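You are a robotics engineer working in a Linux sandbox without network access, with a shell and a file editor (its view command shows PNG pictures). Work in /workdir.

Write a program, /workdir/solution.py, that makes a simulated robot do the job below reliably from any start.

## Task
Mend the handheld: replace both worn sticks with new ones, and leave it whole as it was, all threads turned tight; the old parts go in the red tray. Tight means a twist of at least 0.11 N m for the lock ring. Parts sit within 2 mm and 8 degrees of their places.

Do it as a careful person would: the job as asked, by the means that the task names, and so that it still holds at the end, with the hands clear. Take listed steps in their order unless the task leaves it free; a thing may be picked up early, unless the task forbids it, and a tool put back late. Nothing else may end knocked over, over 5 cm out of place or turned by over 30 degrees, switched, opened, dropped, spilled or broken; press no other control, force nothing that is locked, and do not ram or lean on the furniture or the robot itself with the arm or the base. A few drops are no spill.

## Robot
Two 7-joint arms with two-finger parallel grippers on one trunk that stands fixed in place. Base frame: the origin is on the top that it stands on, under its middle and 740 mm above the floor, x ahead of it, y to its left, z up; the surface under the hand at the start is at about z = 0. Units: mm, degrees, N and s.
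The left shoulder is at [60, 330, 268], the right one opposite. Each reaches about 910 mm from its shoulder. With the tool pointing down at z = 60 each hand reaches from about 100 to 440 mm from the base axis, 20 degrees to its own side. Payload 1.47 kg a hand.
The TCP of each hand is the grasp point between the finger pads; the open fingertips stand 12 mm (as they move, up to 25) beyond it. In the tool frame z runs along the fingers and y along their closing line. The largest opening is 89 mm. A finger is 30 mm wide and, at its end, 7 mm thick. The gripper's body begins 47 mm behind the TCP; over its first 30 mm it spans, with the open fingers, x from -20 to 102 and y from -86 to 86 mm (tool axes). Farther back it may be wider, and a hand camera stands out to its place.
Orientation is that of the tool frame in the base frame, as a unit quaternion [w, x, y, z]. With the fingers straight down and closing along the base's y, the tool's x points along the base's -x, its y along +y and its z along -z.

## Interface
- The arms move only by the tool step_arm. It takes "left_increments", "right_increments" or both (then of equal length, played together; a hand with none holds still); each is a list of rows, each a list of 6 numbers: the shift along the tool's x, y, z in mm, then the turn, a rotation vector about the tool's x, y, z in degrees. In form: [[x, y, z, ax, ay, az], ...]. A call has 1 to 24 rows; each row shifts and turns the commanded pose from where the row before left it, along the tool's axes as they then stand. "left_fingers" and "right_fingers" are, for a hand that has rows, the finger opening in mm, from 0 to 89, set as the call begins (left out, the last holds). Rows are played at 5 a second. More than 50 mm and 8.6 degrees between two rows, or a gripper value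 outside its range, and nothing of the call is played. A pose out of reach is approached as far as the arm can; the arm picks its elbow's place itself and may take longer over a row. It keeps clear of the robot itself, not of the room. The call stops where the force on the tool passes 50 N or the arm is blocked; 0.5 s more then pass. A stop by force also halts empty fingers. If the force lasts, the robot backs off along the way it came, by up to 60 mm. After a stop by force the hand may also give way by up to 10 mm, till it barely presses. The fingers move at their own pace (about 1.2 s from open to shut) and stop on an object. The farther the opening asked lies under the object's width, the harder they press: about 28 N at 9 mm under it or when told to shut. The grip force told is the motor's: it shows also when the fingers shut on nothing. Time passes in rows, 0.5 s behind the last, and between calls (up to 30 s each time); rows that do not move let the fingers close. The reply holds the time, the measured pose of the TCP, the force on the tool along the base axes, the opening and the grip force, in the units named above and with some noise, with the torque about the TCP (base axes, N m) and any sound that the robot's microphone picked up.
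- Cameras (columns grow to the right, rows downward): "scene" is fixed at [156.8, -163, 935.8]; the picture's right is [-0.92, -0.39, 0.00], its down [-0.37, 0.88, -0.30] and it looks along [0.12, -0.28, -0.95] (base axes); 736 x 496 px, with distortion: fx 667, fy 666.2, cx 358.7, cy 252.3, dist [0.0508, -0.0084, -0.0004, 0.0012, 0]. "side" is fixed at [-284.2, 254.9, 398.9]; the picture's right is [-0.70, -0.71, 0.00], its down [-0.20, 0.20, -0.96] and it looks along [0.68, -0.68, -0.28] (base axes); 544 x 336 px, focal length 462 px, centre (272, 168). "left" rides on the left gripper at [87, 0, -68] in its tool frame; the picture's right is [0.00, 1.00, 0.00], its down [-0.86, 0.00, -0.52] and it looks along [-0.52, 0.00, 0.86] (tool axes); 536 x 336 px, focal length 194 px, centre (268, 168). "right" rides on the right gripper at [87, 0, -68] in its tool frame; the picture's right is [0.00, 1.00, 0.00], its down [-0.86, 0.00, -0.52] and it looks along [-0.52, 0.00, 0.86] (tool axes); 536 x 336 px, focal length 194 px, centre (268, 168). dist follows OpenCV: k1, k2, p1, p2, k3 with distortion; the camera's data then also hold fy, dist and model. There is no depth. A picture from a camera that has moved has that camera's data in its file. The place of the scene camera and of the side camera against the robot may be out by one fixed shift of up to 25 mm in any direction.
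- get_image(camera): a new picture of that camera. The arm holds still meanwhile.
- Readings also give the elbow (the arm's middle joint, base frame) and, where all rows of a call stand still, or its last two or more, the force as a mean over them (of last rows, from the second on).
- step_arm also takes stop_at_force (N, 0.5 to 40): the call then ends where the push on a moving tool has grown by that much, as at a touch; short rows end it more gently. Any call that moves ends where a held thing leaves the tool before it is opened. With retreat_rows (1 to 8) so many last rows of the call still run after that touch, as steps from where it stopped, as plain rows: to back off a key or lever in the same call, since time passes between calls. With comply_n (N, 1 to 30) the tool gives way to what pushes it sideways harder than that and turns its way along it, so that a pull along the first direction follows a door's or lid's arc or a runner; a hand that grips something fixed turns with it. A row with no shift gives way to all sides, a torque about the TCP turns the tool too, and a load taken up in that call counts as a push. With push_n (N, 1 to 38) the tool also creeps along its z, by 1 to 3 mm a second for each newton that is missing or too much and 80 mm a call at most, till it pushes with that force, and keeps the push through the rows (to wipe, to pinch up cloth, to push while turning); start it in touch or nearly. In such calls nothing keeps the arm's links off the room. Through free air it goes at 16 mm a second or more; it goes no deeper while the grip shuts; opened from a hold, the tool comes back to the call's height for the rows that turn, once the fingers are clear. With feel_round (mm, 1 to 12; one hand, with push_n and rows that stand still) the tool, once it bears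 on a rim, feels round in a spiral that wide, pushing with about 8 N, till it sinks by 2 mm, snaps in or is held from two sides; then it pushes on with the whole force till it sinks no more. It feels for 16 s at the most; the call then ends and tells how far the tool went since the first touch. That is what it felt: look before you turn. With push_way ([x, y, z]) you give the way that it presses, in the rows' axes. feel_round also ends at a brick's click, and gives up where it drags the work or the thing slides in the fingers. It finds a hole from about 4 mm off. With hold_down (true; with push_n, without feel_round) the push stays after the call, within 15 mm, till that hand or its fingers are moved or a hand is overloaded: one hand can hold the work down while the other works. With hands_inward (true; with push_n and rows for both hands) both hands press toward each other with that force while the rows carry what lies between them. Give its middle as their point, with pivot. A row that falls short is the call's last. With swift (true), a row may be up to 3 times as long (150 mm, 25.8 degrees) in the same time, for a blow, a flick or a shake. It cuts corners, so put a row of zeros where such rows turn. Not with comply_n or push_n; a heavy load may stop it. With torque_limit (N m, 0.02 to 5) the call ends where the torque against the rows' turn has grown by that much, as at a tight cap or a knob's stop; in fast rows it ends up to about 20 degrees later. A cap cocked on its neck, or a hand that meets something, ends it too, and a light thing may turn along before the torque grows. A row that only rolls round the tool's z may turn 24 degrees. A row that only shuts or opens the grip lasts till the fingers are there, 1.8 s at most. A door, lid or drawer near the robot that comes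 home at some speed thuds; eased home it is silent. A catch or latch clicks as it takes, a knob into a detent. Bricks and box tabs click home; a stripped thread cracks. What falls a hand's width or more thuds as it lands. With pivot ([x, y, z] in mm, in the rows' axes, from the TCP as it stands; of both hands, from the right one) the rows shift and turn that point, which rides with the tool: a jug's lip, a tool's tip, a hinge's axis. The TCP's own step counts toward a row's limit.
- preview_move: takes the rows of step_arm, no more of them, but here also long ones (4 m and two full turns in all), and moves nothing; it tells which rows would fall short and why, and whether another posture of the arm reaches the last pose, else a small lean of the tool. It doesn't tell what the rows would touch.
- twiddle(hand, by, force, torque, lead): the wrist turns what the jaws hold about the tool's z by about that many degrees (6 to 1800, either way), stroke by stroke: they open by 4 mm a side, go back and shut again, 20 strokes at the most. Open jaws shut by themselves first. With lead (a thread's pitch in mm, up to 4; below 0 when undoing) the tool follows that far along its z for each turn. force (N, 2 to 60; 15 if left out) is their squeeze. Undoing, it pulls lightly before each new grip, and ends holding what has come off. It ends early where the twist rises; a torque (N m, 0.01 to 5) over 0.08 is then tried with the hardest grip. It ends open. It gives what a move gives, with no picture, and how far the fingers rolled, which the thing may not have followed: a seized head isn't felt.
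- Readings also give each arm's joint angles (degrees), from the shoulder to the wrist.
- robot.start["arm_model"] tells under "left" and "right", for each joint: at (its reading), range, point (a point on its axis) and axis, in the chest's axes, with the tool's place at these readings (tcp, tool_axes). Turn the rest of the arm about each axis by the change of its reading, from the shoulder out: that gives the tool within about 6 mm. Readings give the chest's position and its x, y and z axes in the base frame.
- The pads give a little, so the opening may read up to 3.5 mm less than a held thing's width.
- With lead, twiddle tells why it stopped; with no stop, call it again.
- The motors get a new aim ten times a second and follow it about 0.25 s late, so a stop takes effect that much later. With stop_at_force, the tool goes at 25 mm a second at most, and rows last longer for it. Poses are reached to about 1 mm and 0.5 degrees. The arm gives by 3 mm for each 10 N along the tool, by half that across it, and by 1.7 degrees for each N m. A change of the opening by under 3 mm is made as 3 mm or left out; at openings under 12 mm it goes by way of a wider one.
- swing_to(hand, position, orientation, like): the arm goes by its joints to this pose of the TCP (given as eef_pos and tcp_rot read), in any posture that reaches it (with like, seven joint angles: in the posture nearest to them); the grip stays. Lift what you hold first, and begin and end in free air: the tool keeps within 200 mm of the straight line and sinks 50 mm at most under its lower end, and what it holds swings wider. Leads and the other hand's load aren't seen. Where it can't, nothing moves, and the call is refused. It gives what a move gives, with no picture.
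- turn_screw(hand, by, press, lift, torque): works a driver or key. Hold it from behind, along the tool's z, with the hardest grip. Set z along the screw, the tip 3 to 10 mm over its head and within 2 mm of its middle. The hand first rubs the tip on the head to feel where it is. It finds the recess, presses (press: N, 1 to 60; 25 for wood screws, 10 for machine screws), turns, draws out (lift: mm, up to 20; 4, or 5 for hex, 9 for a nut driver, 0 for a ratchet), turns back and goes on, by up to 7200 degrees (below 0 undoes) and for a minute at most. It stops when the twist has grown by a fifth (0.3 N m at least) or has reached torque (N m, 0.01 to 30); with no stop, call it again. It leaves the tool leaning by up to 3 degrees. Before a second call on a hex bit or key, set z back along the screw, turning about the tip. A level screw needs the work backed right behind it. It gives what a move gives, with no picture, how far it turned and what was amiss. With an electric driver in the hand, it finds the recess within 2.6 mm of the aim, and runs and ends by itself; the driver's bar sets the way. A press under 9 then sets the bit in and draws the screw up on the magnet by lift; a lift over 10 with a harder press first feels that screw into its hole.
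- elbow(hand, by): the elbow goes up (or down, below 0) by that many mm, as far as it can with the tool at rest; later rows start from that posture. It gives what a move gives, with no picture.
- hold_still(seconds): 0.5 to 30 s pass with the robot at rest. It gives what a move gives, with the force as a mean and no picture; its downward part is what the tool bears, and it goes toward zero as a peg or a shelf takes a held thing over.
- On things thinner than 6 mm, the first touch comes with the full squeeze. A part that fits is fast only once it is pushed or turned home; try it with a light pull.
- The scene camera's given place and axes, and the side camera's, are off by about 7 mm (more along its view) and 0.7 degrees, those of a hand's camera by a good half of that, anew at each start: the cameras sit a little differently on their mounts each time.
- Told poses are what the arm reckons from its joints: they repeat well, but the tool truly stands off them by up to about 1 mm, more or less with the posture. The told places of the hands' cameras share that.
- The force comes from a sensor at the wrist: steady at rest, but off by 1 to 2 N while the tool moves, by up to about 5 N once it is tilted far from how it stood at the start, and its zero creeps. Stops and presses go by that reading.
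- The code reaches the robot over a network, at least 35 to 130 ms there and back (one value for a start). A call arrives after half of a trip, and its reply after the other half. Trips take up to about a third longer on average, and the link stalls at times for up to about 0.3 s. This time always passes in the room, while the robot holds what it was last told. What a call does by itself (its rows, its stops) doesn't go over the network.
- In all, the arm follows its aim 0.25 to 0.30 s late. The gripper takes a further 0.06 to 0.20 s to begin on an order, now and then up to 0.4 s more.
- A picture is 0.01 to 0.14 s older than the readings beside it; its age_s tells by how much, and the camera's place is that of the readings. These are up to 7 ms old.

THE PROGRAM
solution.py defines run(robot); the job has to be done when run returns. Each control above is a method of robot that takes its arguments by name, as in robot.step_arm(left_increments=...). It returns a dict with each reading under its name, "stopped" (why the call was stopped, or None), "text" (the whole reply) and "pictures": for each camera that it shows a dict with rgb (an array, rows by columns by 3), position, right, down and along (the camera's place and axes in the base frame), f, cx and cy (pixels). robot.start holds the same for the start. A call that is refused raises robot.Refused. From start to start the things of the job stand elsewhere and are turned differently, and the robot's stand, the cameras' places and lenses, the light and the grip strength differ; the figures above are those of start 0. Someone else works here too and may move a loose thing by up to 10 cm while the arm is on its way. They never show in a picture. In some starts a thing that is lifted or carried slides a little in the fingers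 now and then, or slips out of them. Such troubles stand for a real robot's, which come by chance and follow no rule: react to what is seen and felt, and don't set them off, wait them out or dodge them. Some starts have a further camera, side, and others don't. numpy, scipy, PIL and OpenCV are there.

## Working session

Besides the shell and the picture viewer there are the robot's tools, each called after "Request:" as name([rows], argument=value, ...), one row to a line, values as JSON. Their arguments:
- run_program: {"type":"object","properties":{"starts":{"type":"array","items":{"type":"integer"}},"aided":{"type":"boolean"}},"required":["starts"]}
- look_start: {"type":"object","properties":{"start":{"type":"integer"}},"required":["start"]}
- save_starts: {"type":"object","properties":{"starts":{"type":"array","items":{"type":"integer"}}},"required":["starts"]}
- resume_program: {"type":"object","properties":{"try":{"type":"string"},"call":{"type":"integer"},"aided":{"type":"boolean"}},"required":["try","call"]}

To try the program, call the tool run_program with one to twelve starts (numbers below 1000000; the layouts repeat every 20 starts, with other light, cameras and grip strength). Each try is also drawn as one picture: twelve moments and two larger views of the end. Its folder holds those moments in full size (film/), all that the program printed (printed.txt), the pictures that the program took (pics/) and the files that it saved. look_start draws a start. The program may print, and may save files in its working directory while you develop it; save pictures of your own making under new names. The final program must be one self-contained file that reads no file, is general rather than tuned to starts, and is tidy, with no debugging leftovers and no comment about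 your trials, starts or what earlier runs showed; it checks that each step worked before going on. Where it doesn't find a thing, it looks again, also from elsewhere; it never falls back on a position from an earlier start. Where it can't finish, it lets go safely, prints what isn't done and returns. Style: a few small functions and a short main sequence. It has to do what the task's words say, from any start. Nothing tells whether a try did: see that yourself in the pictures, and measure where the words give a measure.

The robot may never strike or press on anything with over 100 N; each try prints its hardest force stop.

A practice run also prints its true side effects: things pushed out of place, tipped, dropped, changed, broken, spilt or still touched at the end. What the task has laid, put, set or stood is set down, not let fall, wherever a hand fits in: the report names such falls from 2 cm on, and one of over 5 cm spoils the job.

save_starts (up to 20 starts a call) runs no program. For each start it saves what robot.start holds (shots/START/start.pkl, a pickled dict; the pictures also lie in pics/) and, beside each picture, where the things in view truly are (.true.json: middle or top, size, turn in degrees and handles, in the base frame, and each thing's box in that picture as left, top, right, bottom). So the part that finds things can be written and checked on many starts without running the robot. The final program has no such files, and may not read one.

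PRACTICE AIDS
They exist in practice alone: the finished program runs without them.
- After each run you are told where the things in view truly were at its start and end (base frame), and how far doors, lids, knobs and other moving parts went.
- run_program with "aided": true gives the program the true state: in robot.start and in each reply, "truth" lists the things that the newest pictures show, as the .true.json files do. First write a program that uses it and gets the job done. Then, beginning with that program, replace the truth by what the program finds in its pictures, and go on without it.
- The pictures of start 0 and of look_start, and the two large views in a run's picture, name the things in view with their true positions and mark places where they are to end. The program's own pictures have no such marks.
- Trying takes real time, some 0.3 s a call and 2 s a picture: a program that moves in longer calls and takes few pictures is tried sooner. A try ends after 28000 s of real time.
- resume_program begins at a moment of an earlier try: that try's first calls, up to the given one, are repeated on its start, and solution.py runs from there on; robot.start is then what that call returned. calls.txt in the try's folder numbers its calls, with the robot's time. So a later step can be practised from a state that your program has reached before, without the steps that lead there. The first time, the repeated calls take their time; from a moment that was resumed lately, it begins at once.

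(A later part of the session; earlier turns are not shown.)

View /workdir/v/m_right0.png

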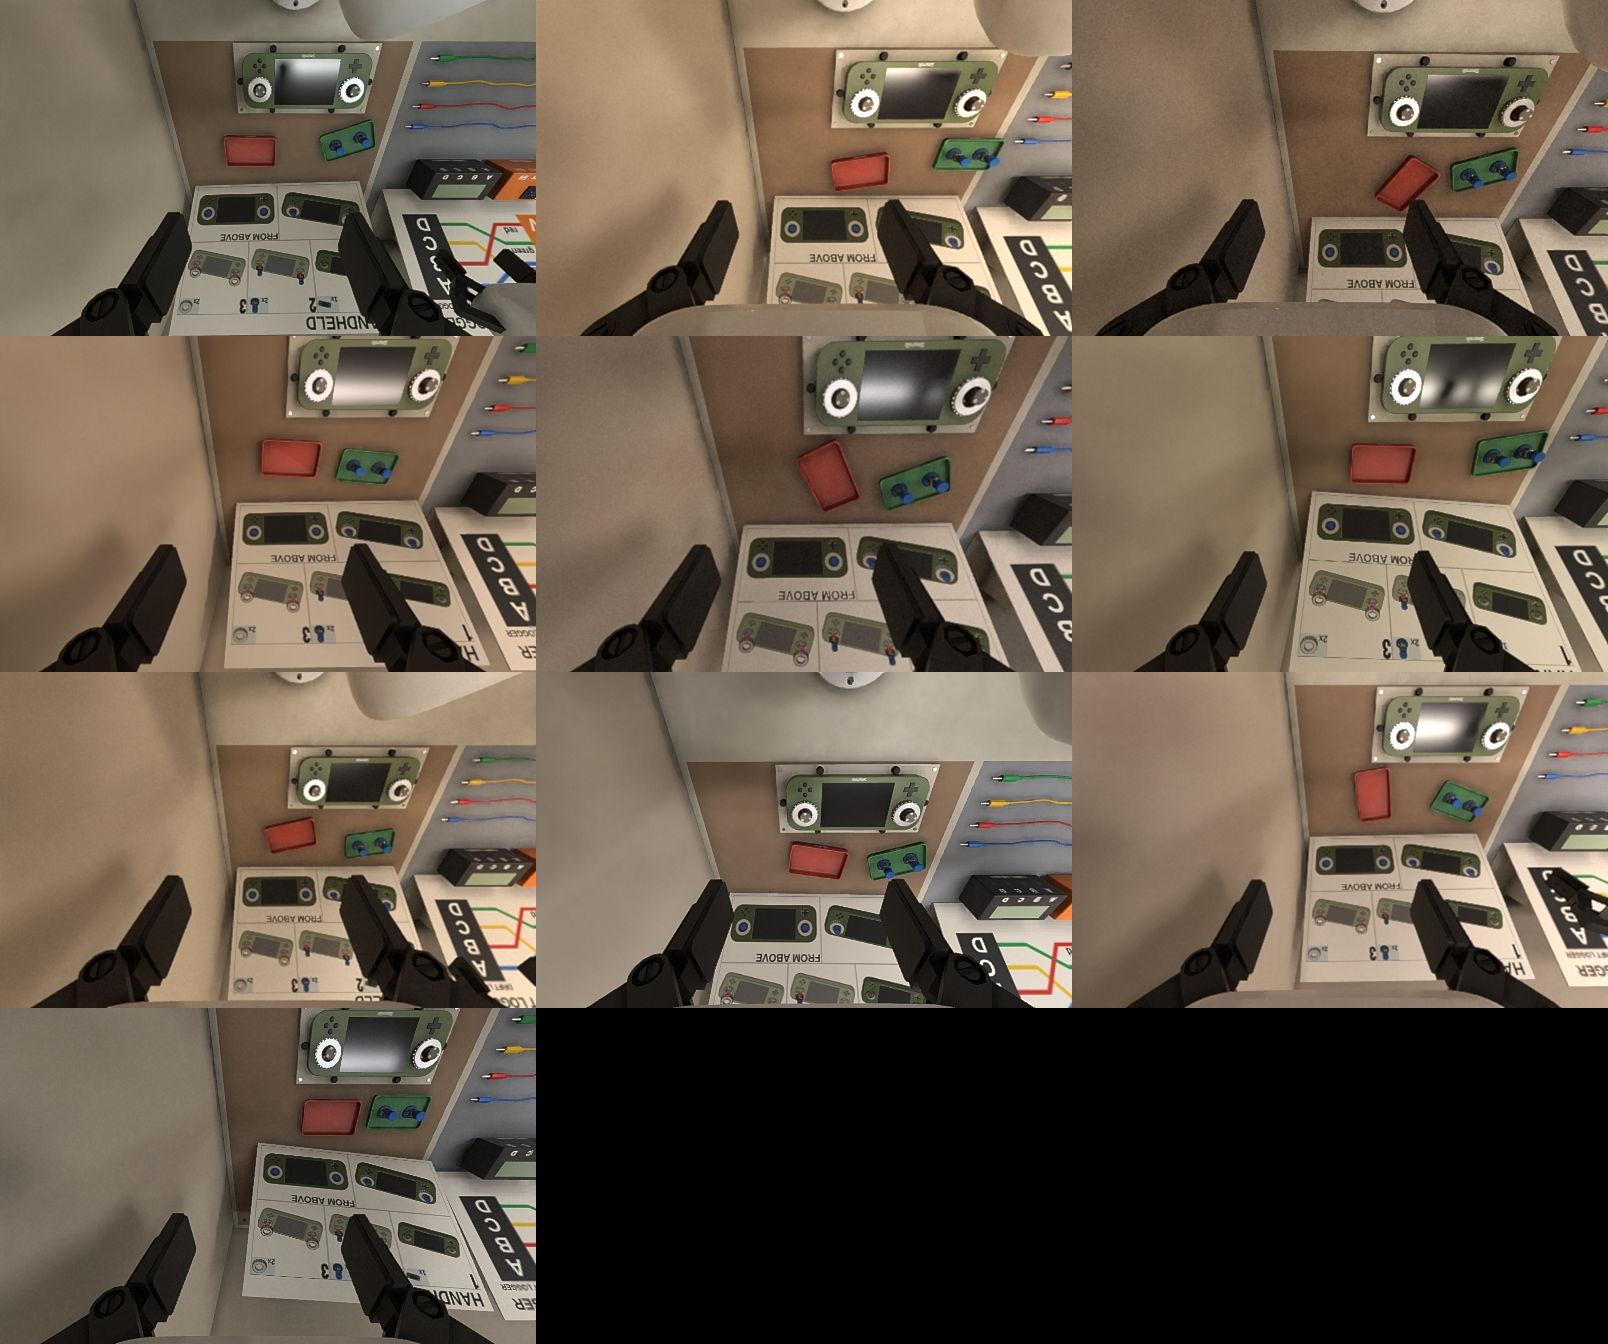

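View /workdir/v/m_scene0.png

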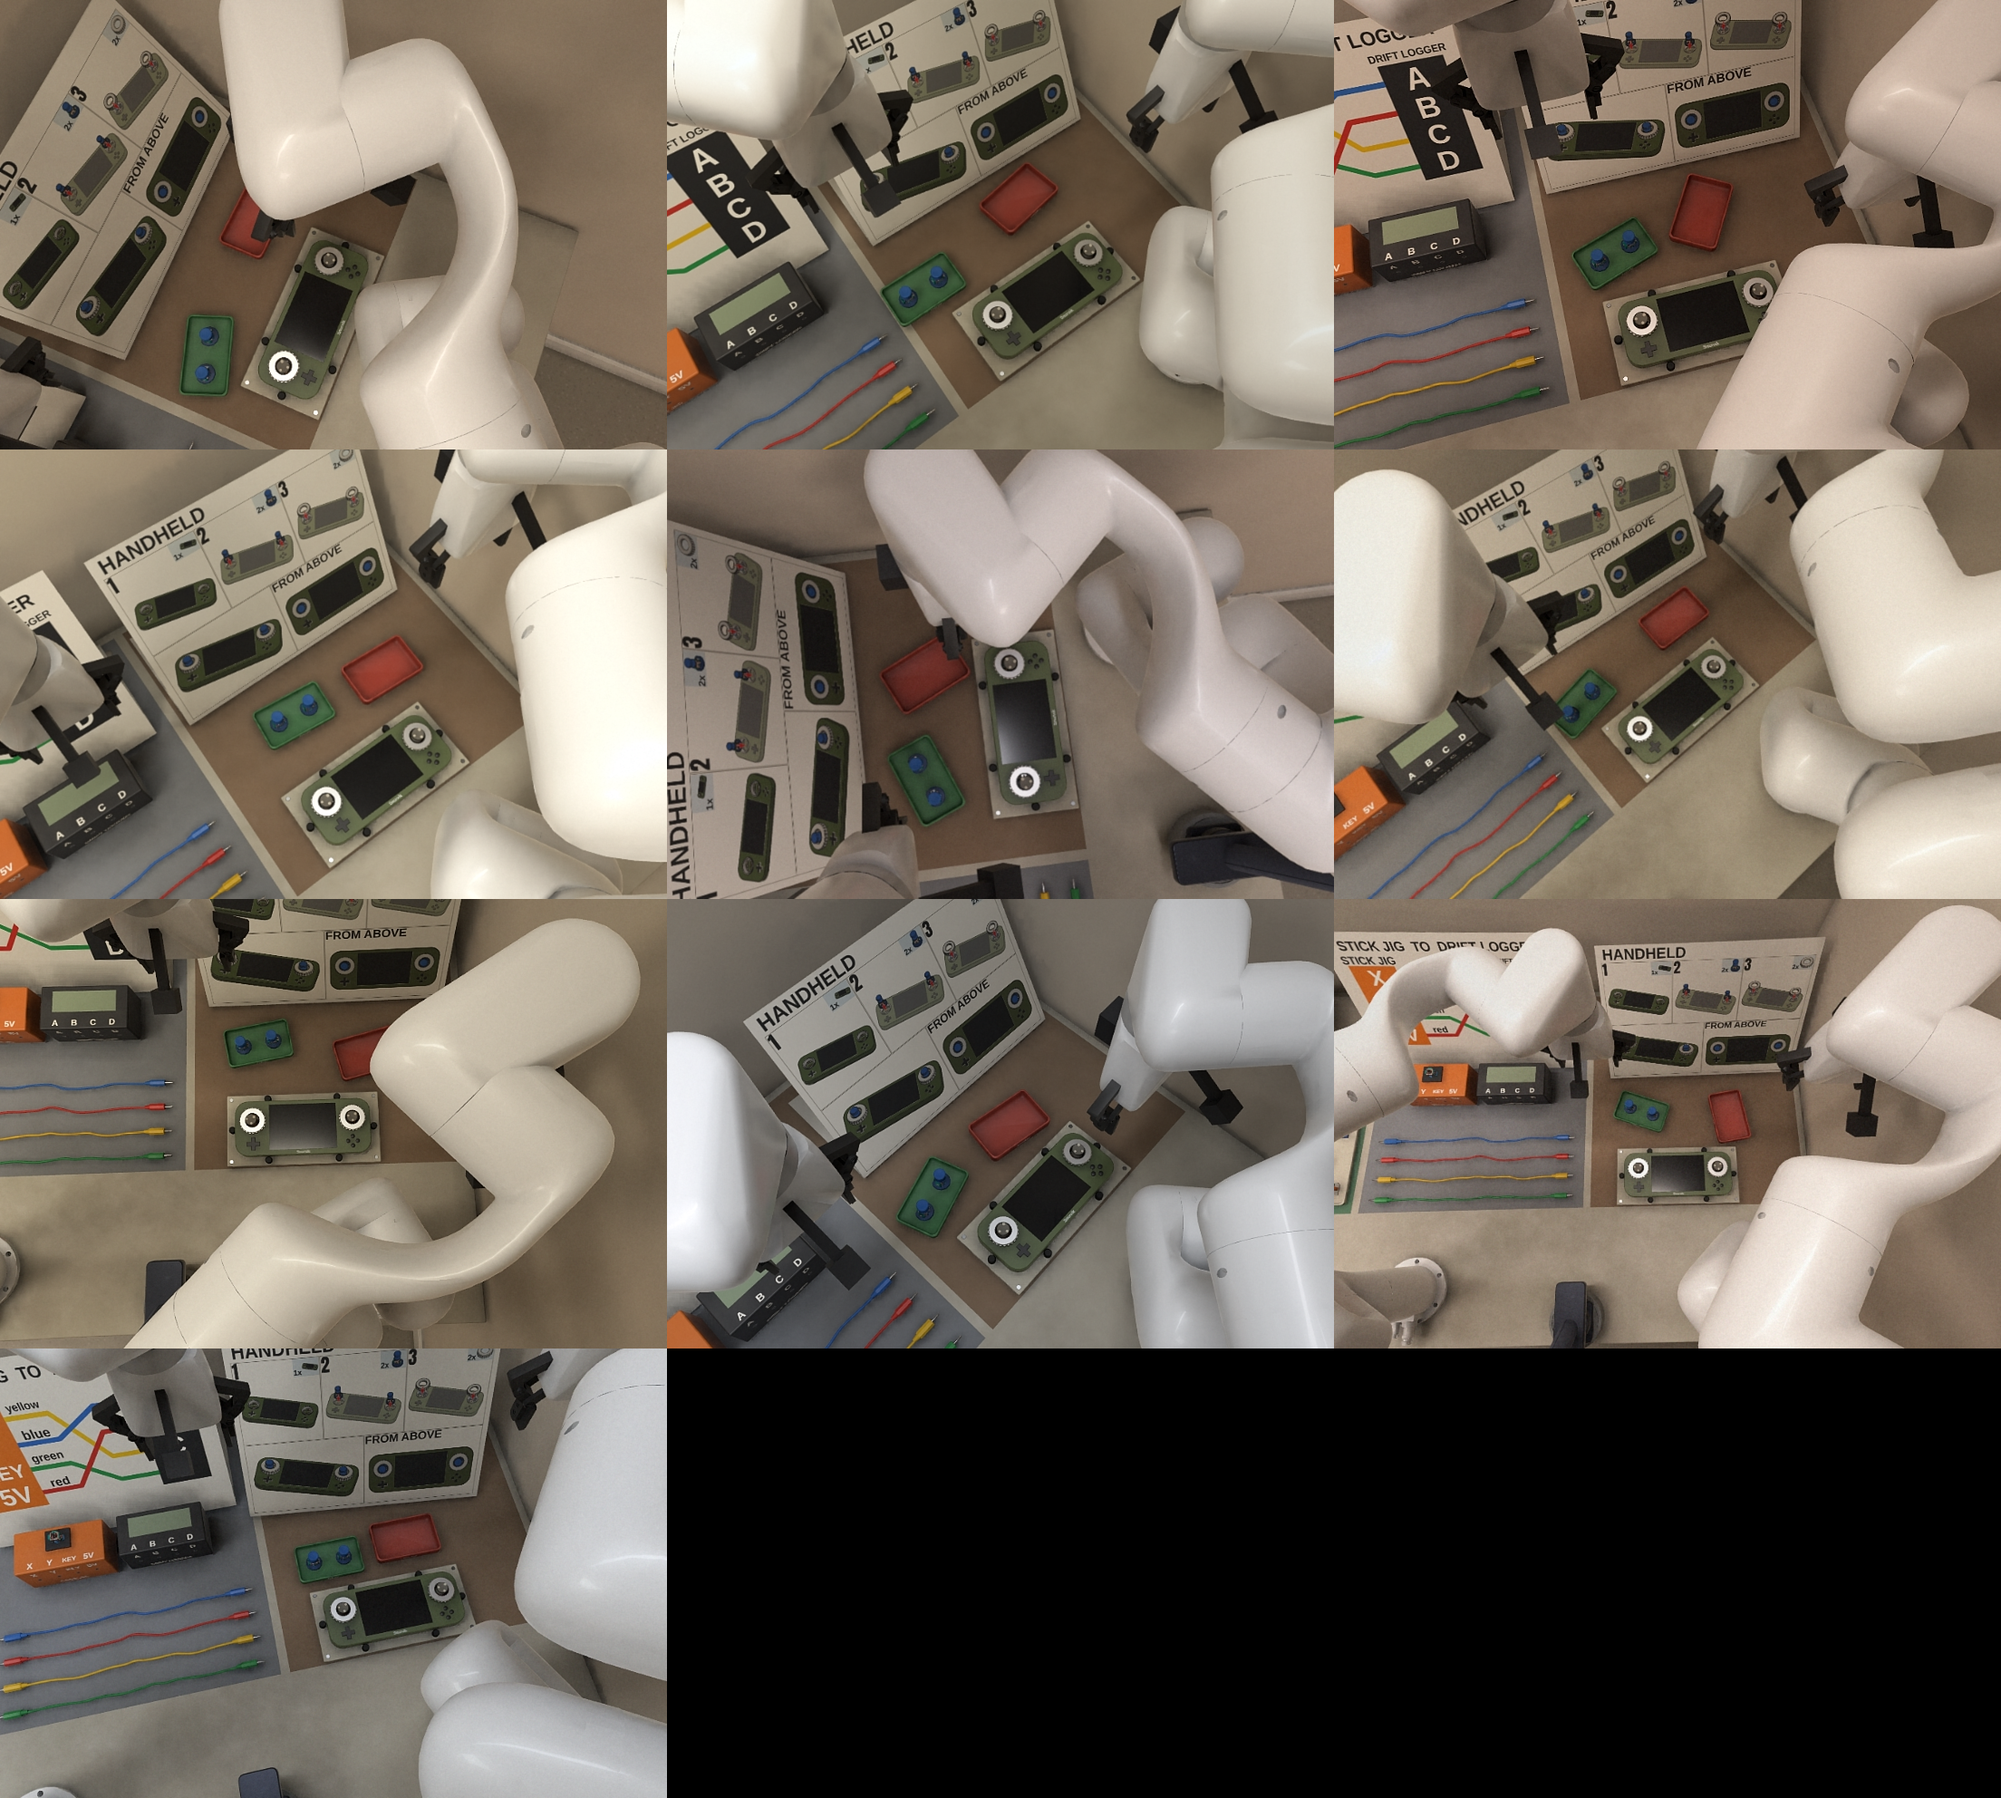

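```bash
cd /workdir; python3 -c "
import pickle,numpy as np,json,glob
from scipy.spatial.transform import Rotation as Ro
np.set_printoptions(precision=3,suppress=True)
for s in range(20):
    d=pickle.load(open(f'shots/{s}/start.pkl','rb'))
    for h in ['right']:
        q=d[h+'_tcp_rot'];R=Ro.from_quat([*q[1:],q[0]]).as_matrix()
        p=d['pictures'][h]
        print(s,h,R.T@(p['position']-d[h+'_eef_pos']),R.T@p['along'],R.T@p['right'],p['f'],p['cx'],p['cy'],p.get('dist'),d[h+'_grip_width'],d[h+'_joint angles'])
"
```

```text
0 right [ 86.665   0.1   -67.673] [-0.516  0.     0.856] [-0.002  1.    -0.001] 193.9 268.0 168.0 None 88.7 [-61.2, -60.4, 23.9, 136.1, 21.1, 101.2, 135.6]
1 right [ 86.5     0.173 -67.4  ] [-0.517 -0.     0.856] [-0.001  1.    -0.001] 193.9 268.0 168.0 None 88.8 [-54.0, -64.0, 22.9, 149.9, 20.5, 92.0, 137.2]
2 right [ 86.6    -0.127 -67.7  ] [-0.517 -0.001  0.856] [-0.002  1.    -0.   ] 193.9 268.0 168.0 None 88.8 [-53.8, -66.1, 24.3, 155.4, 22.1, 88.8, 136.0]
3 right [ 86.8  -0.1 -67.7] [-0.517 -0.     0.856] [0. 1. 0.] 193.9 268.0 168.0 None 88.8 [-61.1, -29.8, 27.9, 123.9, 13.6, 83.1, 142.0]
4 right [ 86.6  -0.2 -67.8] [-0.518  0.     0.855] [ 0.  1. -0.] 193.9 268.0 168.0 None 88.9 [-66.6, -68.2, 40.8, 146.7, 37.5, 94.3, 134.5]
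5 right [ 86.5   0.4 -67.5] [-0.518  0.001  0.855] [ 0.     1.    -0.001] 193.9 268.0 168.0 None 88.8 [-59.0, -32.9, 32.3, 131.7, 17.3, 77.6, 145.1]
6 right [ 86.7     0.077 -67.5  ] [-0.516  0.001  0.856] [-0.001  1.    -0.001] 193.9 268.0 168.0 None 88.7 [-61.5, -61.3, 22.6, 137.0, 20.0, 101.5, 133.8]
7 right [ 86.6    -0.127 -67.7  ] [-0.517  0.001  0.856] [-0.002  1.    -0.003] 193.9 268.0 168.0 None 88.8 [-53.1, -65.1, 21.9, 152.8, 19.8, 90.6, 136.6]
8 right [ 86.8  -0.3 -67.5] [-0.517 -0.     0.856] [0.001 1.    0.001] 193.9 268.0 168.0 None 88.8 [-51.7, -37.5, 25.9, 124.7, 15.4, 89.9, 149.4]
9 right [ 86.6     0.127 -67.5  ] [-0.518 -0.001  0.855] [-0.     1.     0.001] 193.9 268.0 168.0 None 88.7 [-61.9, -31.5, 31.2, 119.7, 15.7, 88.0, 145.0]
10 right [ 86.7     0.336 -67.899] [-0.516 -0.001  0.856] [-0.001  1.     0.   ] 193.9 268.0 168.0 None 88.7 [-56.2, -30.2, 28.7, 123.6, 14.1, 83.6, 147.5]
11 right [ 86.365  -0.173 -67.673] [-0.517  0.002  0.856] [ 0.003  1.    -0.   ] 193.9 268.0 168.0 None 88.8 [104.4, -30.1, -84.0, 95.5, -30.0, 88.2, -157.5]
12 right [ 86.7     0.273 -67.7  ] [-0.517 -0.     0.856] [0. 1. 0.] 193.9 268.0 168.0 None 88.8 [-50.8, -60.4, 28.8, 150.1, 24.8, 87.3, 143.1]
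13 right [ 86.3  -0.2 -67.6] [-0.518 -0.001  0.856] [-0.     1.     0.002] 193.9 268.0 168.0 None 88.8 [-42.3, -25.4, 36.0, 129.3, 15.4, 72.3, 166.2]
14 right [ 86.7    -0.027 -67.6  ] [-0.517 -0.001  0.856] [-0.001  1.     0.001] 193.9 268.0 168.0 None 88.8 [-53.5, -62.5, 22.4, 146.9, 19.8, 93.5, 138.4]
15 right [ 86.6     0.135 -67.7  ] [-0.516 -0.     0.857] [0.001 1.    0.001] 193.9 268.0 168.0 None 88.9 [-50.7, -56.0, 27.0, 139.4, 22.3, 93.3, 146.5]
16 right [ 86.8   0.3 -67.7] [-0.517  0.     0.856] [0.002 1.    0.001] 193.9 268.0 168.0 None 88.8 [-61.7, -28.9, 33.2, 117.7, 15.3, 87.2, 147.4]
17 right [ 86.736  -0.127 -67.627] [-0.519 -0.001  0.855] [-0.002  1.     0.   ] 193.9 268.0 168.0 None 88.8 [-62.5, -54.7, 37.8, 143.7, 30.1, 85.3, 138.8]
18 right [ 86.365  -0.025 -67.673] [-0.517 -0.001  0.856] [-0.001  1.     0.   ] 193.9 268.0 168.0 None 88.9 [-64.5, -65.4, 32.9, 143.3, 29.7, 96.8, 134.4]
19 right [ 86.965   0.065 -67.474] [-0.519 -0.     0.855] [-0.  1. -0.] 193.9 268.0 168.0 None 88.7 [-55.6, -58.6, 25.7, 138.3, 21.9, 96.9, 141.3]
```

```bash
mkdir -p /workdir/dev; cd /workdir; cat > dev/base.py <<'EOF'
import numpy as np, cv2, pickle, time
from scipy.spatial.transform import Rotation as Rot
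np.set_printoptions(precision=2, suppress=True, linewidth=200)
DOWN = np.diag([-1.0, 1.0, -1.0])
def ori(yaw=0, pitch=0, roll=0):
    return Rot.from_euler('z', yaw, degrees=True).as_matrix() @ DOWN @ Rot.from_euler('yx', [pitch, roll], degrees=True).as_matrix()
class Arm:
    def __init__(s, robot, hand='right'):
        s.robot, s.hand = robot, hand
        s.n = 0
        s.take(robot.start)
    def take(s, r):
        s.r = r; h = s.hand
        if h + '_eef_pos' in r:
            s.p = np.array(r[h + '_eef_pos'], float)
            q = r[h + '_tcp_rot']
            s.R = Rot.from_quat([*q[1:], q[0]]).as_matrix()
            s.f = np.array(r[h + '_ft_force']); s.tq = np.array(r[h + '_ft_torque'])
            s.w = r[h + '_grip_width']; s.gf = r[h + '_grip_force']; s.j = np.array(r[h + '_joint angles'])
        return r
    def show(s, tag=''):
        e = Rot.from_matrix(s.R @ DOWN.T).as_euler('zyx', degrees=True)
        print(f"{tag:14s} t={s.r.get('t')} p={s.p} e={e} f={s.f} tq={np.round(s.tq*1000)} w={s.w} gf={s.gf} j={s.j} stop={s.r.get('stopped')}")
    def step(s, rows, fingers=None, **kw):
        a = {s.hand + '_increments': [[float(x) for x in r] for r in rows]}
        if fingers is not None: a[s.hand + '_fingers'] = float(fingers)
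        return s.take(s.robot.step_arm(**a, **kw))
    def rows(s, p, R=None, mm=40, deg=8):
        R = s.R if R is None else R
        d = np.array(p, float) - s.p
        rv = Rot.from_matrix(s.R.T @ R).as_rotvec()
        n = int(max(1, np.ceil(np.linalg.norm(d) / mm), np.ceil(np.degrees(np.linalg.norm(rv)) / deg)))
        return [[*((s.R @ Rot.from_rotvec(rv * i / n).as_matrix()).T @ d / n), *np.degrees(rv / n)] for i in range(n)]
    def go(s, p, R=None, fingers=None, mm=40, deg=8, **kw):
        R = s.R if R is None else R
        while True:
            rows = s.rows(p, R, mm, deg)
            r = s.step(rows[:24], fingers, **kw)
            if len(rows) <= 24 or r['stopped']: return r
    def grip(s, w):
        return s.step([[0] * 6], w)
    def snap(s, name, cam=None):
        r = s.robot.get_image(camera=cam or s.hand)
        s.take(r)
        pic = r['pictures'][cam or s.hand]
        pickle.dump(dict(pic=pic, p=s.p, R=s.R, w=s.w, truth=r.get('truth')), open(f'{name}.pkl', 'wb'))
        cv2.imwrite(f'{name}.png', pic['rgb'][..., ::-1])
        return r
def things(r, name):
    t = r['truth']
    t = t['things'] if isinstance(t, dict) else t
    return sorted([x for x in t if x['name'] == name], key=lambda x: x.get('centre', x.get('top'))[1])
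EOF
cat > dev/e1.py <<'EOF'
def run(robot):
    import os; print(os.getcwd())
    a = Arm(robot)
    print(robot.start['truth'])
    print([m for m in dir(robot) if not m.startswith('_')])
    rings = [np.array(t['centre']) for t in things(robot.start, 'lock ring')]
    new = [np.array(t['centre']) for t in things(robot.start, 'new stick')]
    a.show('start')
    r = a.go([380, -300, 230], ori(0, -25)); a.show('leaf'); print(r['text']); print(r.keys(), list(r['pictures']))
    r = a.snap('leaf0'); print(r['text'])
    a.go([440, -330, 190], ori(0, -25)); a.show('leaf'); a.snap('leaf1')
    a.go([440, -230, 190], ori(0, -25)); a.show('leaf'); a.snap('leaf2')
    a.go([330, -220, 150], ori(0)); a.show('ov'); a.snap('ov')
    for i, c in enumerate(rings):
        a.go([c[0], c[1], 110], ori(0)); a.show('ring'); a.snap(f'ring{i}_hi')
        a.go([c[0], c[1], 55], ori(0)); a.show('ring'); a.snap(f'ring{i}_lo')
        a.go([c[0] + 70, c[1], 70], ori(0)); a.show('ring'); a.snap(f'ring{i}_top')
        a.go([c[0] + 70, c[1], 110], ori(0))
    c = new[0]
    a.go([c[0], c[1], 110], ori(0)); a.snap('new_hi')
    a.go([c[0], c[1], 65], ori(0)); a.snap('new_lo')
    a.go([c[0] + 65, c[1], 65], ori(0)); a.snap('new_top')
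    a.go([c[0], c[1], 110], ori(0))
    a.go([c[0], c[1], 110], ori(90)); a.show('y90')
    a.go([c[0], c[1], 65], ori(90)); a.snap('new_y90')
    a.go([c[0], c[1], 110], ori(0))
    a.go([c[0], c[1], 110], ori(-90)); a.show('y-90')
    a.go([c[0], c[1], 65], ori(-90)); a.snap('new_ym90')
    a.go([c[0], c[1], 150], ori(0))
    a.grip(0); a.show('shut'); a.snap('shut')
    a.grip(44); a.show('44'); a.snap('w44')
EOF
cat dev/base.py dev/e1.py > solution.py
```

```text
(no output)
```

Request:
run_program(starts=[1], aided=true)

```text
start 1: the program ran to its end; ended at 27 s after 41 calls; force stops 0; side effects: none; picture: runs/002_start1/film.png
truly, at the start (base frame, mm): new stick middle [347.0, -33.0, 22.0], turned -90.0 degrees; new stick middle [346.0, -87.0, 22.0], turned -90.0 degrees; lock ring middle [242.0, -121.0, 33.0], turned -90.0 degrees; lock ring middle [242.0, -289.0, 33.0], turned -90.0 degrees; worn stick middle [240.0, -121.0, 32.0], turned -90.0 degrees; worn stick middle [240.0, -289.0, 32.0], turned -90.0 degrees; red tray top [388.0, -269.0, 4.0], turned -80.0 degrees; green tray middle [348.0, -60.0, 6.0], turned -90.0 degrees; handheld middle [230.0, -205.0, 20.0], turned -90.0 degrees; red tray middle [388.0, -269.0, 9.0], turned -80.0 degrees; blue plug middle [320.0, 46.0, 6.0], turned -180.0 degrees; red plug middle [277.0, 46.0, 6.0], turned -180.0 degrees; drift logger middle [438.0, 152.0, 33.0], turned -90.0 degrees; leaflet middle [550.0, -244.0, 133.0], turned -90.0 degrees; yellow plug middle [234.0, 46.0, 6.0], turned -180.0 degrees; green plug middle [191.0, 46.0, 6.0], turned -180.0 degrees
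truly, at the end (base frame, mm): new stick middle [347.0, -33.0, 22.0], turned -90.0 degrees; new stick middle [346.0, -87.0, 22.0], turned -90.0 degrees; lock ring middle [242.0, -121.0, 33.0], turned -90.0 degrees; lock ring middle [242.0, -289.0, 33.0], turned -90.0 degrees; worn stick middle [240.0, -121.0, 32.0], turned -90.0 degrees; worn stick middle [240.0, -289.0, 32.0], turned -90.0 degrees; red tray top [388.0, -269.0, 4.0], turned -80.0 degrees; green tray middle [348.0, -60.0, 6.0], turned -90.0 degrees; handheld middle [230.0, -205.0, 20.0], turned -90.0 degrees; blue plug middle [320.0, 46.0, 6.0], turned -180.0 degrees; red plug middle [277.0, 46.0, 6.0], turned -180.0 degrees; yellow plug middle [234.0, 46.0, 6.0], turned -180.0 degrees; red tray middle [388.0, -269.0, 9.0], turned -80.0 degrees; green plug middle [191.0, 46.0, 6.0], turned -180.0 degrees; leaflet middle [550.0, -244.0, 133.0], turned -90.0 degrees; drift logger middle [438.0, 152.0, 33.0], turned -90.0 degrees
', 'right_ft_torque', 'right_grip_width', 'right_grip_force', 'right_joint angles', 'right_elbow', "right joints allow a turn about the tool's z of", 'chest position', 'chest axes', 'truth', 'pictures']) []
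taken
leaf           t=2.5 p=[ 440.7 -329.6  190. ] e=[  0.06 -25.18   0.25] f=[ 0.2 -0.1  0.2] tq=[-10.  90. -10.] w=88.8 gf=0.1 j=[-55.5 -50.8  55.6 155.9  63.5  46.9 135.3] stop=None
leaf           t=3.7 p=[ 440.5 -229.2  189.5] e=[ -0.12 -25.41  -0.03] f=[ 0.5  0.1 -0.4] tq=[-20.  60. -10.] w=88.8 gf=0.0 j=[-47.4 -58.   64.1 152.8  65.3  49.2 152.2] stop=None
ov             t=5.2 p=[ 330.6 -221.6  150.6] e=[ 0.   -0.34 -0.  ] f=[ 0.3  0.4 -0.2] tq=[-60.  40.   0.] w=88.8 gf=0.0 j=[-41.9 -58.6  58.8 154.3  49.5  73.5 160.8] stop=None
ring           t=6.9 p=[ 247.8 -284.   113.5] e=[-0.11  0.11 -0.11] f=[ 0.3  0.  -0.1] tq=[ 0. 40.  0.] w=88.8 gf=0.2 j=[-17.  -64.8  38.1 175.7  36.8  68.3 165.9] stop=None
ring           t=8.1 p=[ 245.6 -285.8   94.4] e=[ 0.    0.46 -0.23] f=[0.2 0.2 0.3] tq=[-40.  30.   0.] w=88.8 gf=0.1 j=[ -6.7 -57.3  29.1 179.   28.5  58.4 174. ] stop=None
ring           t=9.2 p=[ 312.7 -288.6   70.2] e=[-0.12  0.23  0.23] f=[0.3 0.1 0.1] tq=[-10.  30.  10.] w=88.8 gf=0.1 j=[-27.7 -32.1  45.1 168.9  35.5  40.9 164.4] stop=None
ring           t=11.6 p=[ 241.8 -121.   110.3] e=[ 0.34 -0.34  0.  ] f=[ 0.6  0.3 -0.2] tq=[-50.  90. -10.] w=88.8 gf=0.0 j=[-25.1 -84.   69.7 157.7  69.   91.6 175.4] stop=None
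ring           t=12.9 p=[ 240.8 -121.2   60.7] e=[-0.11  0.23 -0.11] f=[0.2 0.5 0.3] tq=[-60.  40. -10.] w=88.8 gf=0.1 j=[-24.7 -83.6  80.5 159.8  78.8  87.4 175.4] stop=None
ring           t=13.7 p=[ 254.7 -120.3   63. ] e=[-0.11  0.23  0.  ] f=[0.2 0.2 0.1] tq=[-30.  30.   0.] w=88.8 gf=0.0 j=[-28.6 -82.6  80.5 157.9  78.4  86.8 173.3] stop=None
y90            t=19.6 p=[334.  -98.6 102.7] e=[ 0.34 -0.11  0.34] f=[ 0.3  0.3 -0.1] tq=[-40.  40. -10.] w=88.8 gf=0.1 j=[-45.4 -66.4  78.8 143.8  67.4  77.4 170.7] stop=None
y-90           t=22.1 p=[334.  -98.6 102.7] e=[ 0.34 -0.11  0.34] f=[ 0.2  0.3 -0.1] tq=[-40.  40.   0.] w=88.8 gf=0.0 j=[-45.4 -66.4  78.8 143.8  67.4  77.4 170.7] stop=None
shut           t=25.5 p=[334.  -98.6 102.6] e=[ 0.34 -0.11  0.34] f=[ 0.2  0.2 -0.1] tq=[-40.  20. -10.] w=0.0 gf=21.3 j=[-45.4 -66.4  78.9 143.8  67.4  77.4 170.7] stop=None
44             t=27.0 p=[334.  -98.6 102.5] e=[ 0.34 -0.11  0.34] f=[ 0.2  0.3 -0.1] tq=[-50.  30.   0.] w=43.3 gf=0.1 j=[-45.4 -66.4  78.9 143.8  67.4  77.4 170.6] stop=None
```

```bash
cd /workdir; ls -R runs/002_start1 | head -80; cut -c1-1500 runs/002_start1/printed.txt | head -50; cut -c1-400 runs/002_start1/calls.txt
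```

```text
runs/002_start1:
calls.txt
film
film.png
leaf0.pkl
leaf0.png
leaf1.pkl
leaf1.png
leaf2.pkl
leaf2.png
new_hi.pkl
new_hi.png
new_lo.pkl
new_lo.png
new_top.pkl
new_top.png
new_y90.pkl
new_y90.png
new_ym90.pkl
new_ym90.png
ov.pkl
ov.png
pics
printed.txt
ring0_hi.pkl
ring0_hi.png
ring0_lo.pkl
ring0_lo.png
ring0_top.pkl
ring0_top.png
ring1_hi.pkl
ring1_hi.png
ring1_lo.pkl
ring1_lo.png
ring1_top.pkl
ring1_top.png
shut.pkl
shut.png
solution.py
w44.pkl
w44.png

runs/002_start1/film:
00_0s.png
01_0s.png
02_5s.png
03_5s.png
04_12s.png
05_12s.png
06_17s.png
07_17s.png
08_23s.png
09_23s.png
10_27s.png
11_27s.png

runs/002_start1/pics:
000_left.json
000_left.png
000_right.json
000_right.png
000_scene.json
000_scene.png
000_side.json
000_side.png
002_right.json
002_right.png
004_right.json
004_right.png
006_right.json
006_right.png
009_right.json
009_right.png
011_right.json
011_right.png
013_right.json
013_right.png
015_right.json
015_right.png
019_right.json
/workdir/runs/002_start1
[{'name': 'new stick', 'centre': [347.0, -33.0, 22.0], 'size': [29.0, 25.0, 36.0], 'yaw': -90.0, 'tilt': 0, 'foot_top_z': [4.0, 41.0]}, {'name': 'new stick', 'centre': [346.0, -87.0, 22.0], 'size': [29.0, 25.0, 36.0], 'yaw': -90.0, 'tilt': 0, 'foot_top_z': [4.0, 41.0]}, {'name': 'lock ring', 'centre': [242.0, -121.0, 33.0], 'size': [44.0, 44.0, 11.0], 'yaw': -90.0, 'tilt': 0, 'foot_top_z': [27.0, 38.0]}, {'name': 'lock ring', 'centre': [242.0, -289.0, 33.0], 'size': [44.0, 44.0, 11.0], 'yaw': -90.0, 'tilt': 0, 'foot_top_z': [27.0, 38.0]}, {'name': 'worn stick', 'centre': [240.0, -121.0, 32.0], 'size': [29.0, 25.0, 36.0], 'yaw': -90.0, 'tilt': 0, 'foot_top_z': [14.0, 51.0]}, {'name': 'worn stick', 'centre': [240.0, -289.0, 32.0], 'size': [29.0, 25.0, 36.0], 'yaw': -90.0, 'tilt': 0, 'foot_top_z':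 [14.0, 51.0]}, {'name': 'red tray', 'top': [388.0, -269.0, 4.0], 'size': [110.0, 68.0], 'yaw': -80.0}, {'name': 'green tray', 'centre': [348.0, -60.0, 6.0], 'size': [116.0, 70.0, 12.0], 'yaw': -90.0, 'tilt': 0, 'foot_top_z': [0.0, 12.0]}, {'name': 'handheld', 'centre': [230.0, -205.0, 20.0], 'size': [230.0, 94.0, 24.0], 'yaw': -90.0, 'tilt': 0, 'foot_top_z': [8.0, 32.0]}, {'name': 'red tray', 'centre': [388.0, -269.0, 9.0], 'size': [116.0, 74.0, 18.0], 'yaw': -80.0, 'tilt': 0, 'foot_top_z': [0.0, 18.0]}, {'name': 'blue plug', 'centre': [320.0, 46.0, 6.0], 'size': [12.0, 12.0, 49.0], 'yaw': -180.0, 'tilt': 90, 'foot_top_z': [-1.0, 13.0]}, {'name': 'red plug', 'centre': [277.0, 46.0, 6.0
['Refused', 'start']
start          t=0.0 p=[ 258.2 -384.3  277.8] e=[ 0.11  0.   -0.  ] f=[0. 0. 0.] tq=[0. 0. 0.] w=88.8 gf=0.0 j=[-54.  -64.   22.9 149.9  20.5  92.  137.2] stop=None
leaf           t=1.4 p=[ 379.1 -300.3  230. ] e=[ -0.03 -24.49  -0.12] f=[0.2 0.2 0.4] tq=[-50.  90. -10.] w=88.8 gf=0.0 j=[-43.3 -69.3  43.1 160.9  53.6  62.8 145.7] stop=None
t: 1.4
left_eef_pos: [390.3, -30.9, 311.7]
left_tcp_rot: [0.0, -0.001, 1.0, 0.0]
left_ft_force: [0.0, 0.1, 0.1]
left_ft_torque: [-0.02, 0.0, 0.01]
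left_grip_width: 88.8
left_grip_force: 0.0
left_joint angles: [39.4, 1.9, 8.3, 100.9, -0.3, 77.2, -132.2]
left_elbow: [102.9, 284.9, 558.9]
right_eef_pos: [379.1, -300.3, 230.0]
right_tcp_rot: [0.212, 0.0, 0.977, -0.001]
right_ft_force: [0.2, 0.2, 0.4]
right_ft_torque: [-0.05, 0.09, -0.01]
right_grip_width: 88.8
right_grip_force: 0.0
right_joint angles: [-43.3, -69.3, 43.1, 160.9, 53.6, 62.8, 145.7]
right_elbow: [-105.1, -125.2, 406.9]
right joints allow a turn about the tool's z of: [30.0, -360.0]
chest position: [0.2, -0.2, 268.0]
chest axes: [[1.0, 0.0, 0.0], [0.0, 1.0, 0.0], [0.0, 0.0, 1.0]]
dict_keys(['stopped', 'text', 't', 'left_eef_pos', 'left_tcp_rot', 'left_ft_force', 'left_ft_torque', 'left_grip_width', 'left_grip_force', 'left_joint angles', 'left_elbow', 'right_eef_pos', 'right_tcp_rot', 'right_ft_force', 'right_ft_torque', 'right_grip_width', 'right_grip_force', 'right_joint angles', 'right_elbow', "right joints allow a turn about the tool's z of", 'chest position', 'chest axes', 'truth', 'pictures']) []
taken
leaf           t=2.5 p=[ 440.7 -329.6  190. ] e=[  0.06 -25.18   0.25] f=[ 0.2 -0.1  0.2] tq=[-10.  90. -10.] w=88.8 gf=0.1 j=[-55.5 -50.8  55.6 155.9  63.5  46.9 135.3] stop=None
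leaf           t=3.7 p=[ 440.5 -229.2  189.5] e=[ -0.12 -25.41  -0.03] f=[ 0.5  0.1 -0.4] tq=[-20.  60. -10.] w=88.8 gf=0.0 j=[-47.4 -58.   64.1 152.8  65.3  49.2 152.2] stop=None
ov             t=5.2 p=[ 330.6 -221.6  150.6] e=[ 0.   -0.34 -0.  ] f=[ 0.3  0.4 -0.2] tq=[-60.  40.   0.] w=88.8 gf=0.0 j=[-41.9 -58.6  58.8 154.3  49.5  73.5 160.8] stop=None
ring           t=6.9 p=[ 247.8 -284.   113.5] e=[-0.11  0.11 -0.11] f=[ 0.3  0.  -0.1] tq=[ 0. 40.  0.] w=88.8 gf=0.2 j=[-17.  -64.8  38.1 175.7  36.8  68.3 165.9] stop=None
ring           t=8.1 p=[ 245.6 -285.8   94.4] e=[ 0.    0.46 -0.23] f=[0.2 0.2 0.3] tq=[-40.  30.   0.] w=88.8 gf=0.1 j=[ -6.7 -57.3  29.1 179.   28.5  58.4 174. ] stop=None
ring           t=9.2 p=[ 312.7 -288.6   70.2] e=[-0.12  0.23  0.23] f=[0.3 0.1 0.1] tq=[-10.  30.  10.] w=88.8 gf=0.1 j=[-27.7 -32.1  45.1 168.9  35.5  40.9 164.4] stop=None
ring           t=11.6 p=[ 241.8 -121.   110.3] e=[ 0.34 -0.34  0.  ] f=[ 0.6  0.3 -0.2] tq=[-50.  90. -10.] w=88.8 gf=0.0 j=[-25.1 -84.   69.7 157.7  69.   91.6 175.4] stop=None
ring           t=12.9 p=[ 240.8 -121.2   60.7] e=[-0.11  0.23 -0.11] f=[0.2 0.5 0.3] tq=[-60.  40. -10.] w=88.8 gf=0.1 j=[-24.7 -83.6  80.5 159.8  78.8  87.4 175.4] stop=None
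ring           t=13.7 p=[ 254.7 -120.3   63. ] e=[-0.11  0.23  0.  ] f=[0.2 0.2 0.1] tq=[-30.  30.   0.] w=88.8 gf=0.0 j=[-28.6 -82.6  80.5 157.9  78.4  86.8 173.3] stop=None
y90            t=19.6 p=[334.  -98.6 102.7] e=[ 0.34 -0.11  0.34] f=[ 0.3  0.3 -0.1] tq=[-40.  40. -10.] w=88.8 gf=0.1 j=[-45.4 -66.4  78.8 143.8  67.4  77.4 170.7] stop=None
y-90           t=22.1 p=[334.  -98.6 102.7] e=[ 0.34 -0.11  0.34] f=[ 0.2  0.3 -0.1] tq=[-40.  40.   0.] w=88.8 gf=0.0 j=[-45.4 -66.4  78.8 143.8  67.4  77.4 170.7] stop=None
shut           t=25.5 p=[334.  -98.6 102.6] e=[ 0.34 -0.11  0.34] f=[ 0.2  0.2 -0.1] tq=[-40.  20. -10.] w=0.0 gf=21.3 j=[-45.4 -66.4  78.9 143.8  67.4  77.4 170.7] stop=None
44             t=27.0 p=[334.  -98.6 102.5] e=[ 0.34 -0.11  0.34] f=[ 0.2  0.3 -0.1] tq=[-50.  30.   0.] w=43.3 gf=0.1 j=[-45.4 -66.4  78.9 143.8  67.4  77.4 170.6] stop=None
1 1.4 s step_arm
2 1.5 s get_image
3 2.5 s step_arm
4 2.5 s get_image
5 3.7 s step_arm
6 3.8 s get_image
7 5.2 s step_arm
8 5.3 s get_image
9 6.9 s step_arm
10 7.0 s get_image
11 8.1 s step_arm
12 8.2 s get_image
13 9.2 s step_arm
14 9.2 s get_image
15 10.1 s step_arm
16 11.6 s step_arm
17 11.7 s get_image
18 12.9 s step_arm
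19 12.9 s get_image
20 13.7 s step_arm
21 13.8 s get_image
22 15.2 s step_arm
23 16.2 s step_arm
24 16.3 s get_image
25 17.1 s step_arm
26 17.2 s get_image
27 18.0 s step_arm
28 18.0 s get_image
29 18.8 s step_arm
30 19.6 s step_arm
31 20.4 s step_arm
32 20.5 s get_image
33 21.3 s step_arm
34 22.1 s step_arm
35 22.9 s step_arm
36 22.9 s get_image
37 23.7 s step_arm
38 25.5 s step_arm
39 25.6 s get_image
40 27.0 s step_arm
41 27.1 s get_image
```

View /workdir/runs/002_start1/film.png

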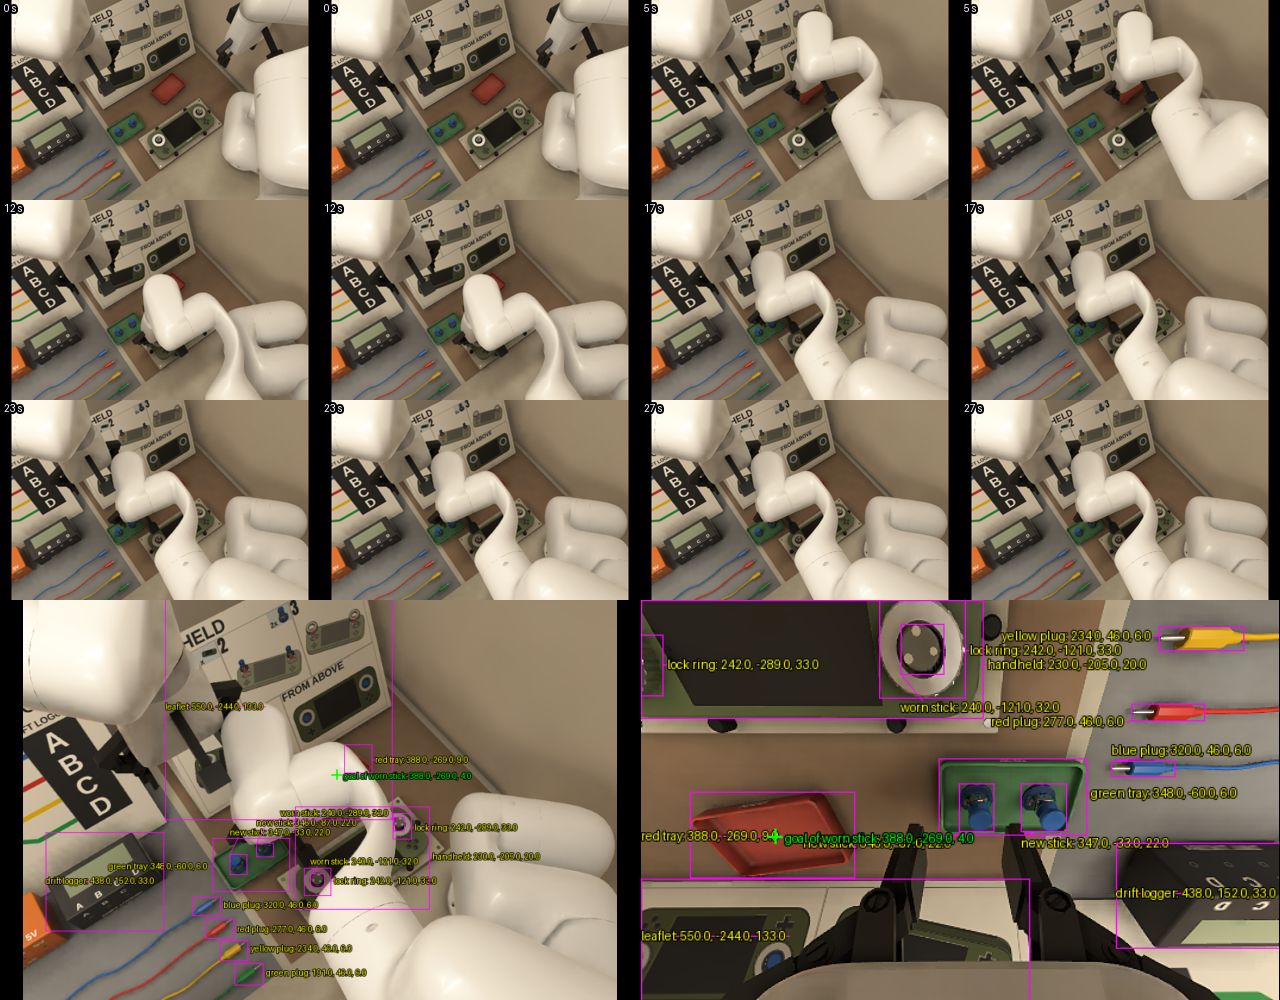

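```bash
cd /workdir; cat > dev/mont.py <<'EOF'
import sys, cv2, numpy as np
def mont(files, out, cols=2, scale=1.5, crop=None, rot=False):
    ims=[]
    for f in files:
        im=cv2.imread(f) if isinstance(f,str) else f
        if crop: im=im[crop[1]:crop[3],crop[0]:crop[2]]
        if rot: im=im[::-1,::-1]
        im=cv2.resize(im,None,fx=scale,fy=scale,interpolation=cv2.INTER_CUBIC)
        if isinstance(f,str): cv2.putText(im,'/'.join(f.split('/')[-2:])[:-4],(3,14),0,0.45,(0,255,255),1)
        ims.append(im)
    h=max(i.shape[0] for i in ims);w=max(i.shape[1] for i in ims)
    rows=(len(ims)+cols-1)//cols
    M=np.zeros((h*rows,w*cols,3),np.uint8)
    for k,im in enumerate(ims): M[(k//cols)*h:(k//cols)*h+im.shape[0],(k%cols)*w:(k%cols)*w+im.shape[1]]=im
    cv2.imwrite(out,M)
if __name__=='__main__':
    import argparse
    ap=argparse.ArgumentParser();ap.add_argument('files',nargs='+');ap.add_argument('-o',default='/workdir/v/m.png');ap.add_argument('-c',type=int,default=2);ap.add_argument('-s',type=float,default=1.5);ap.add_argument('--crop',type=int,nargs=4);ap.add_argument('--rot',action='store_true')
    a=ap.parse_args();mont(a.files,a.o,a.c,a.s,a.crop,a.rot)
EOF
R=runs/002_start1; python3 dev/mont.py $R/leaf1.png $R/leaf2.png -c 1 -s 2.2 --rot -o v/a.png; python3 dev/mont.py $R/ring0_top.png $R/ring1_lo.png $R/ring1_top.png $R/shut.png -c 2 -s 1.5 -o v/b.png
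```

```text
(no output)
```

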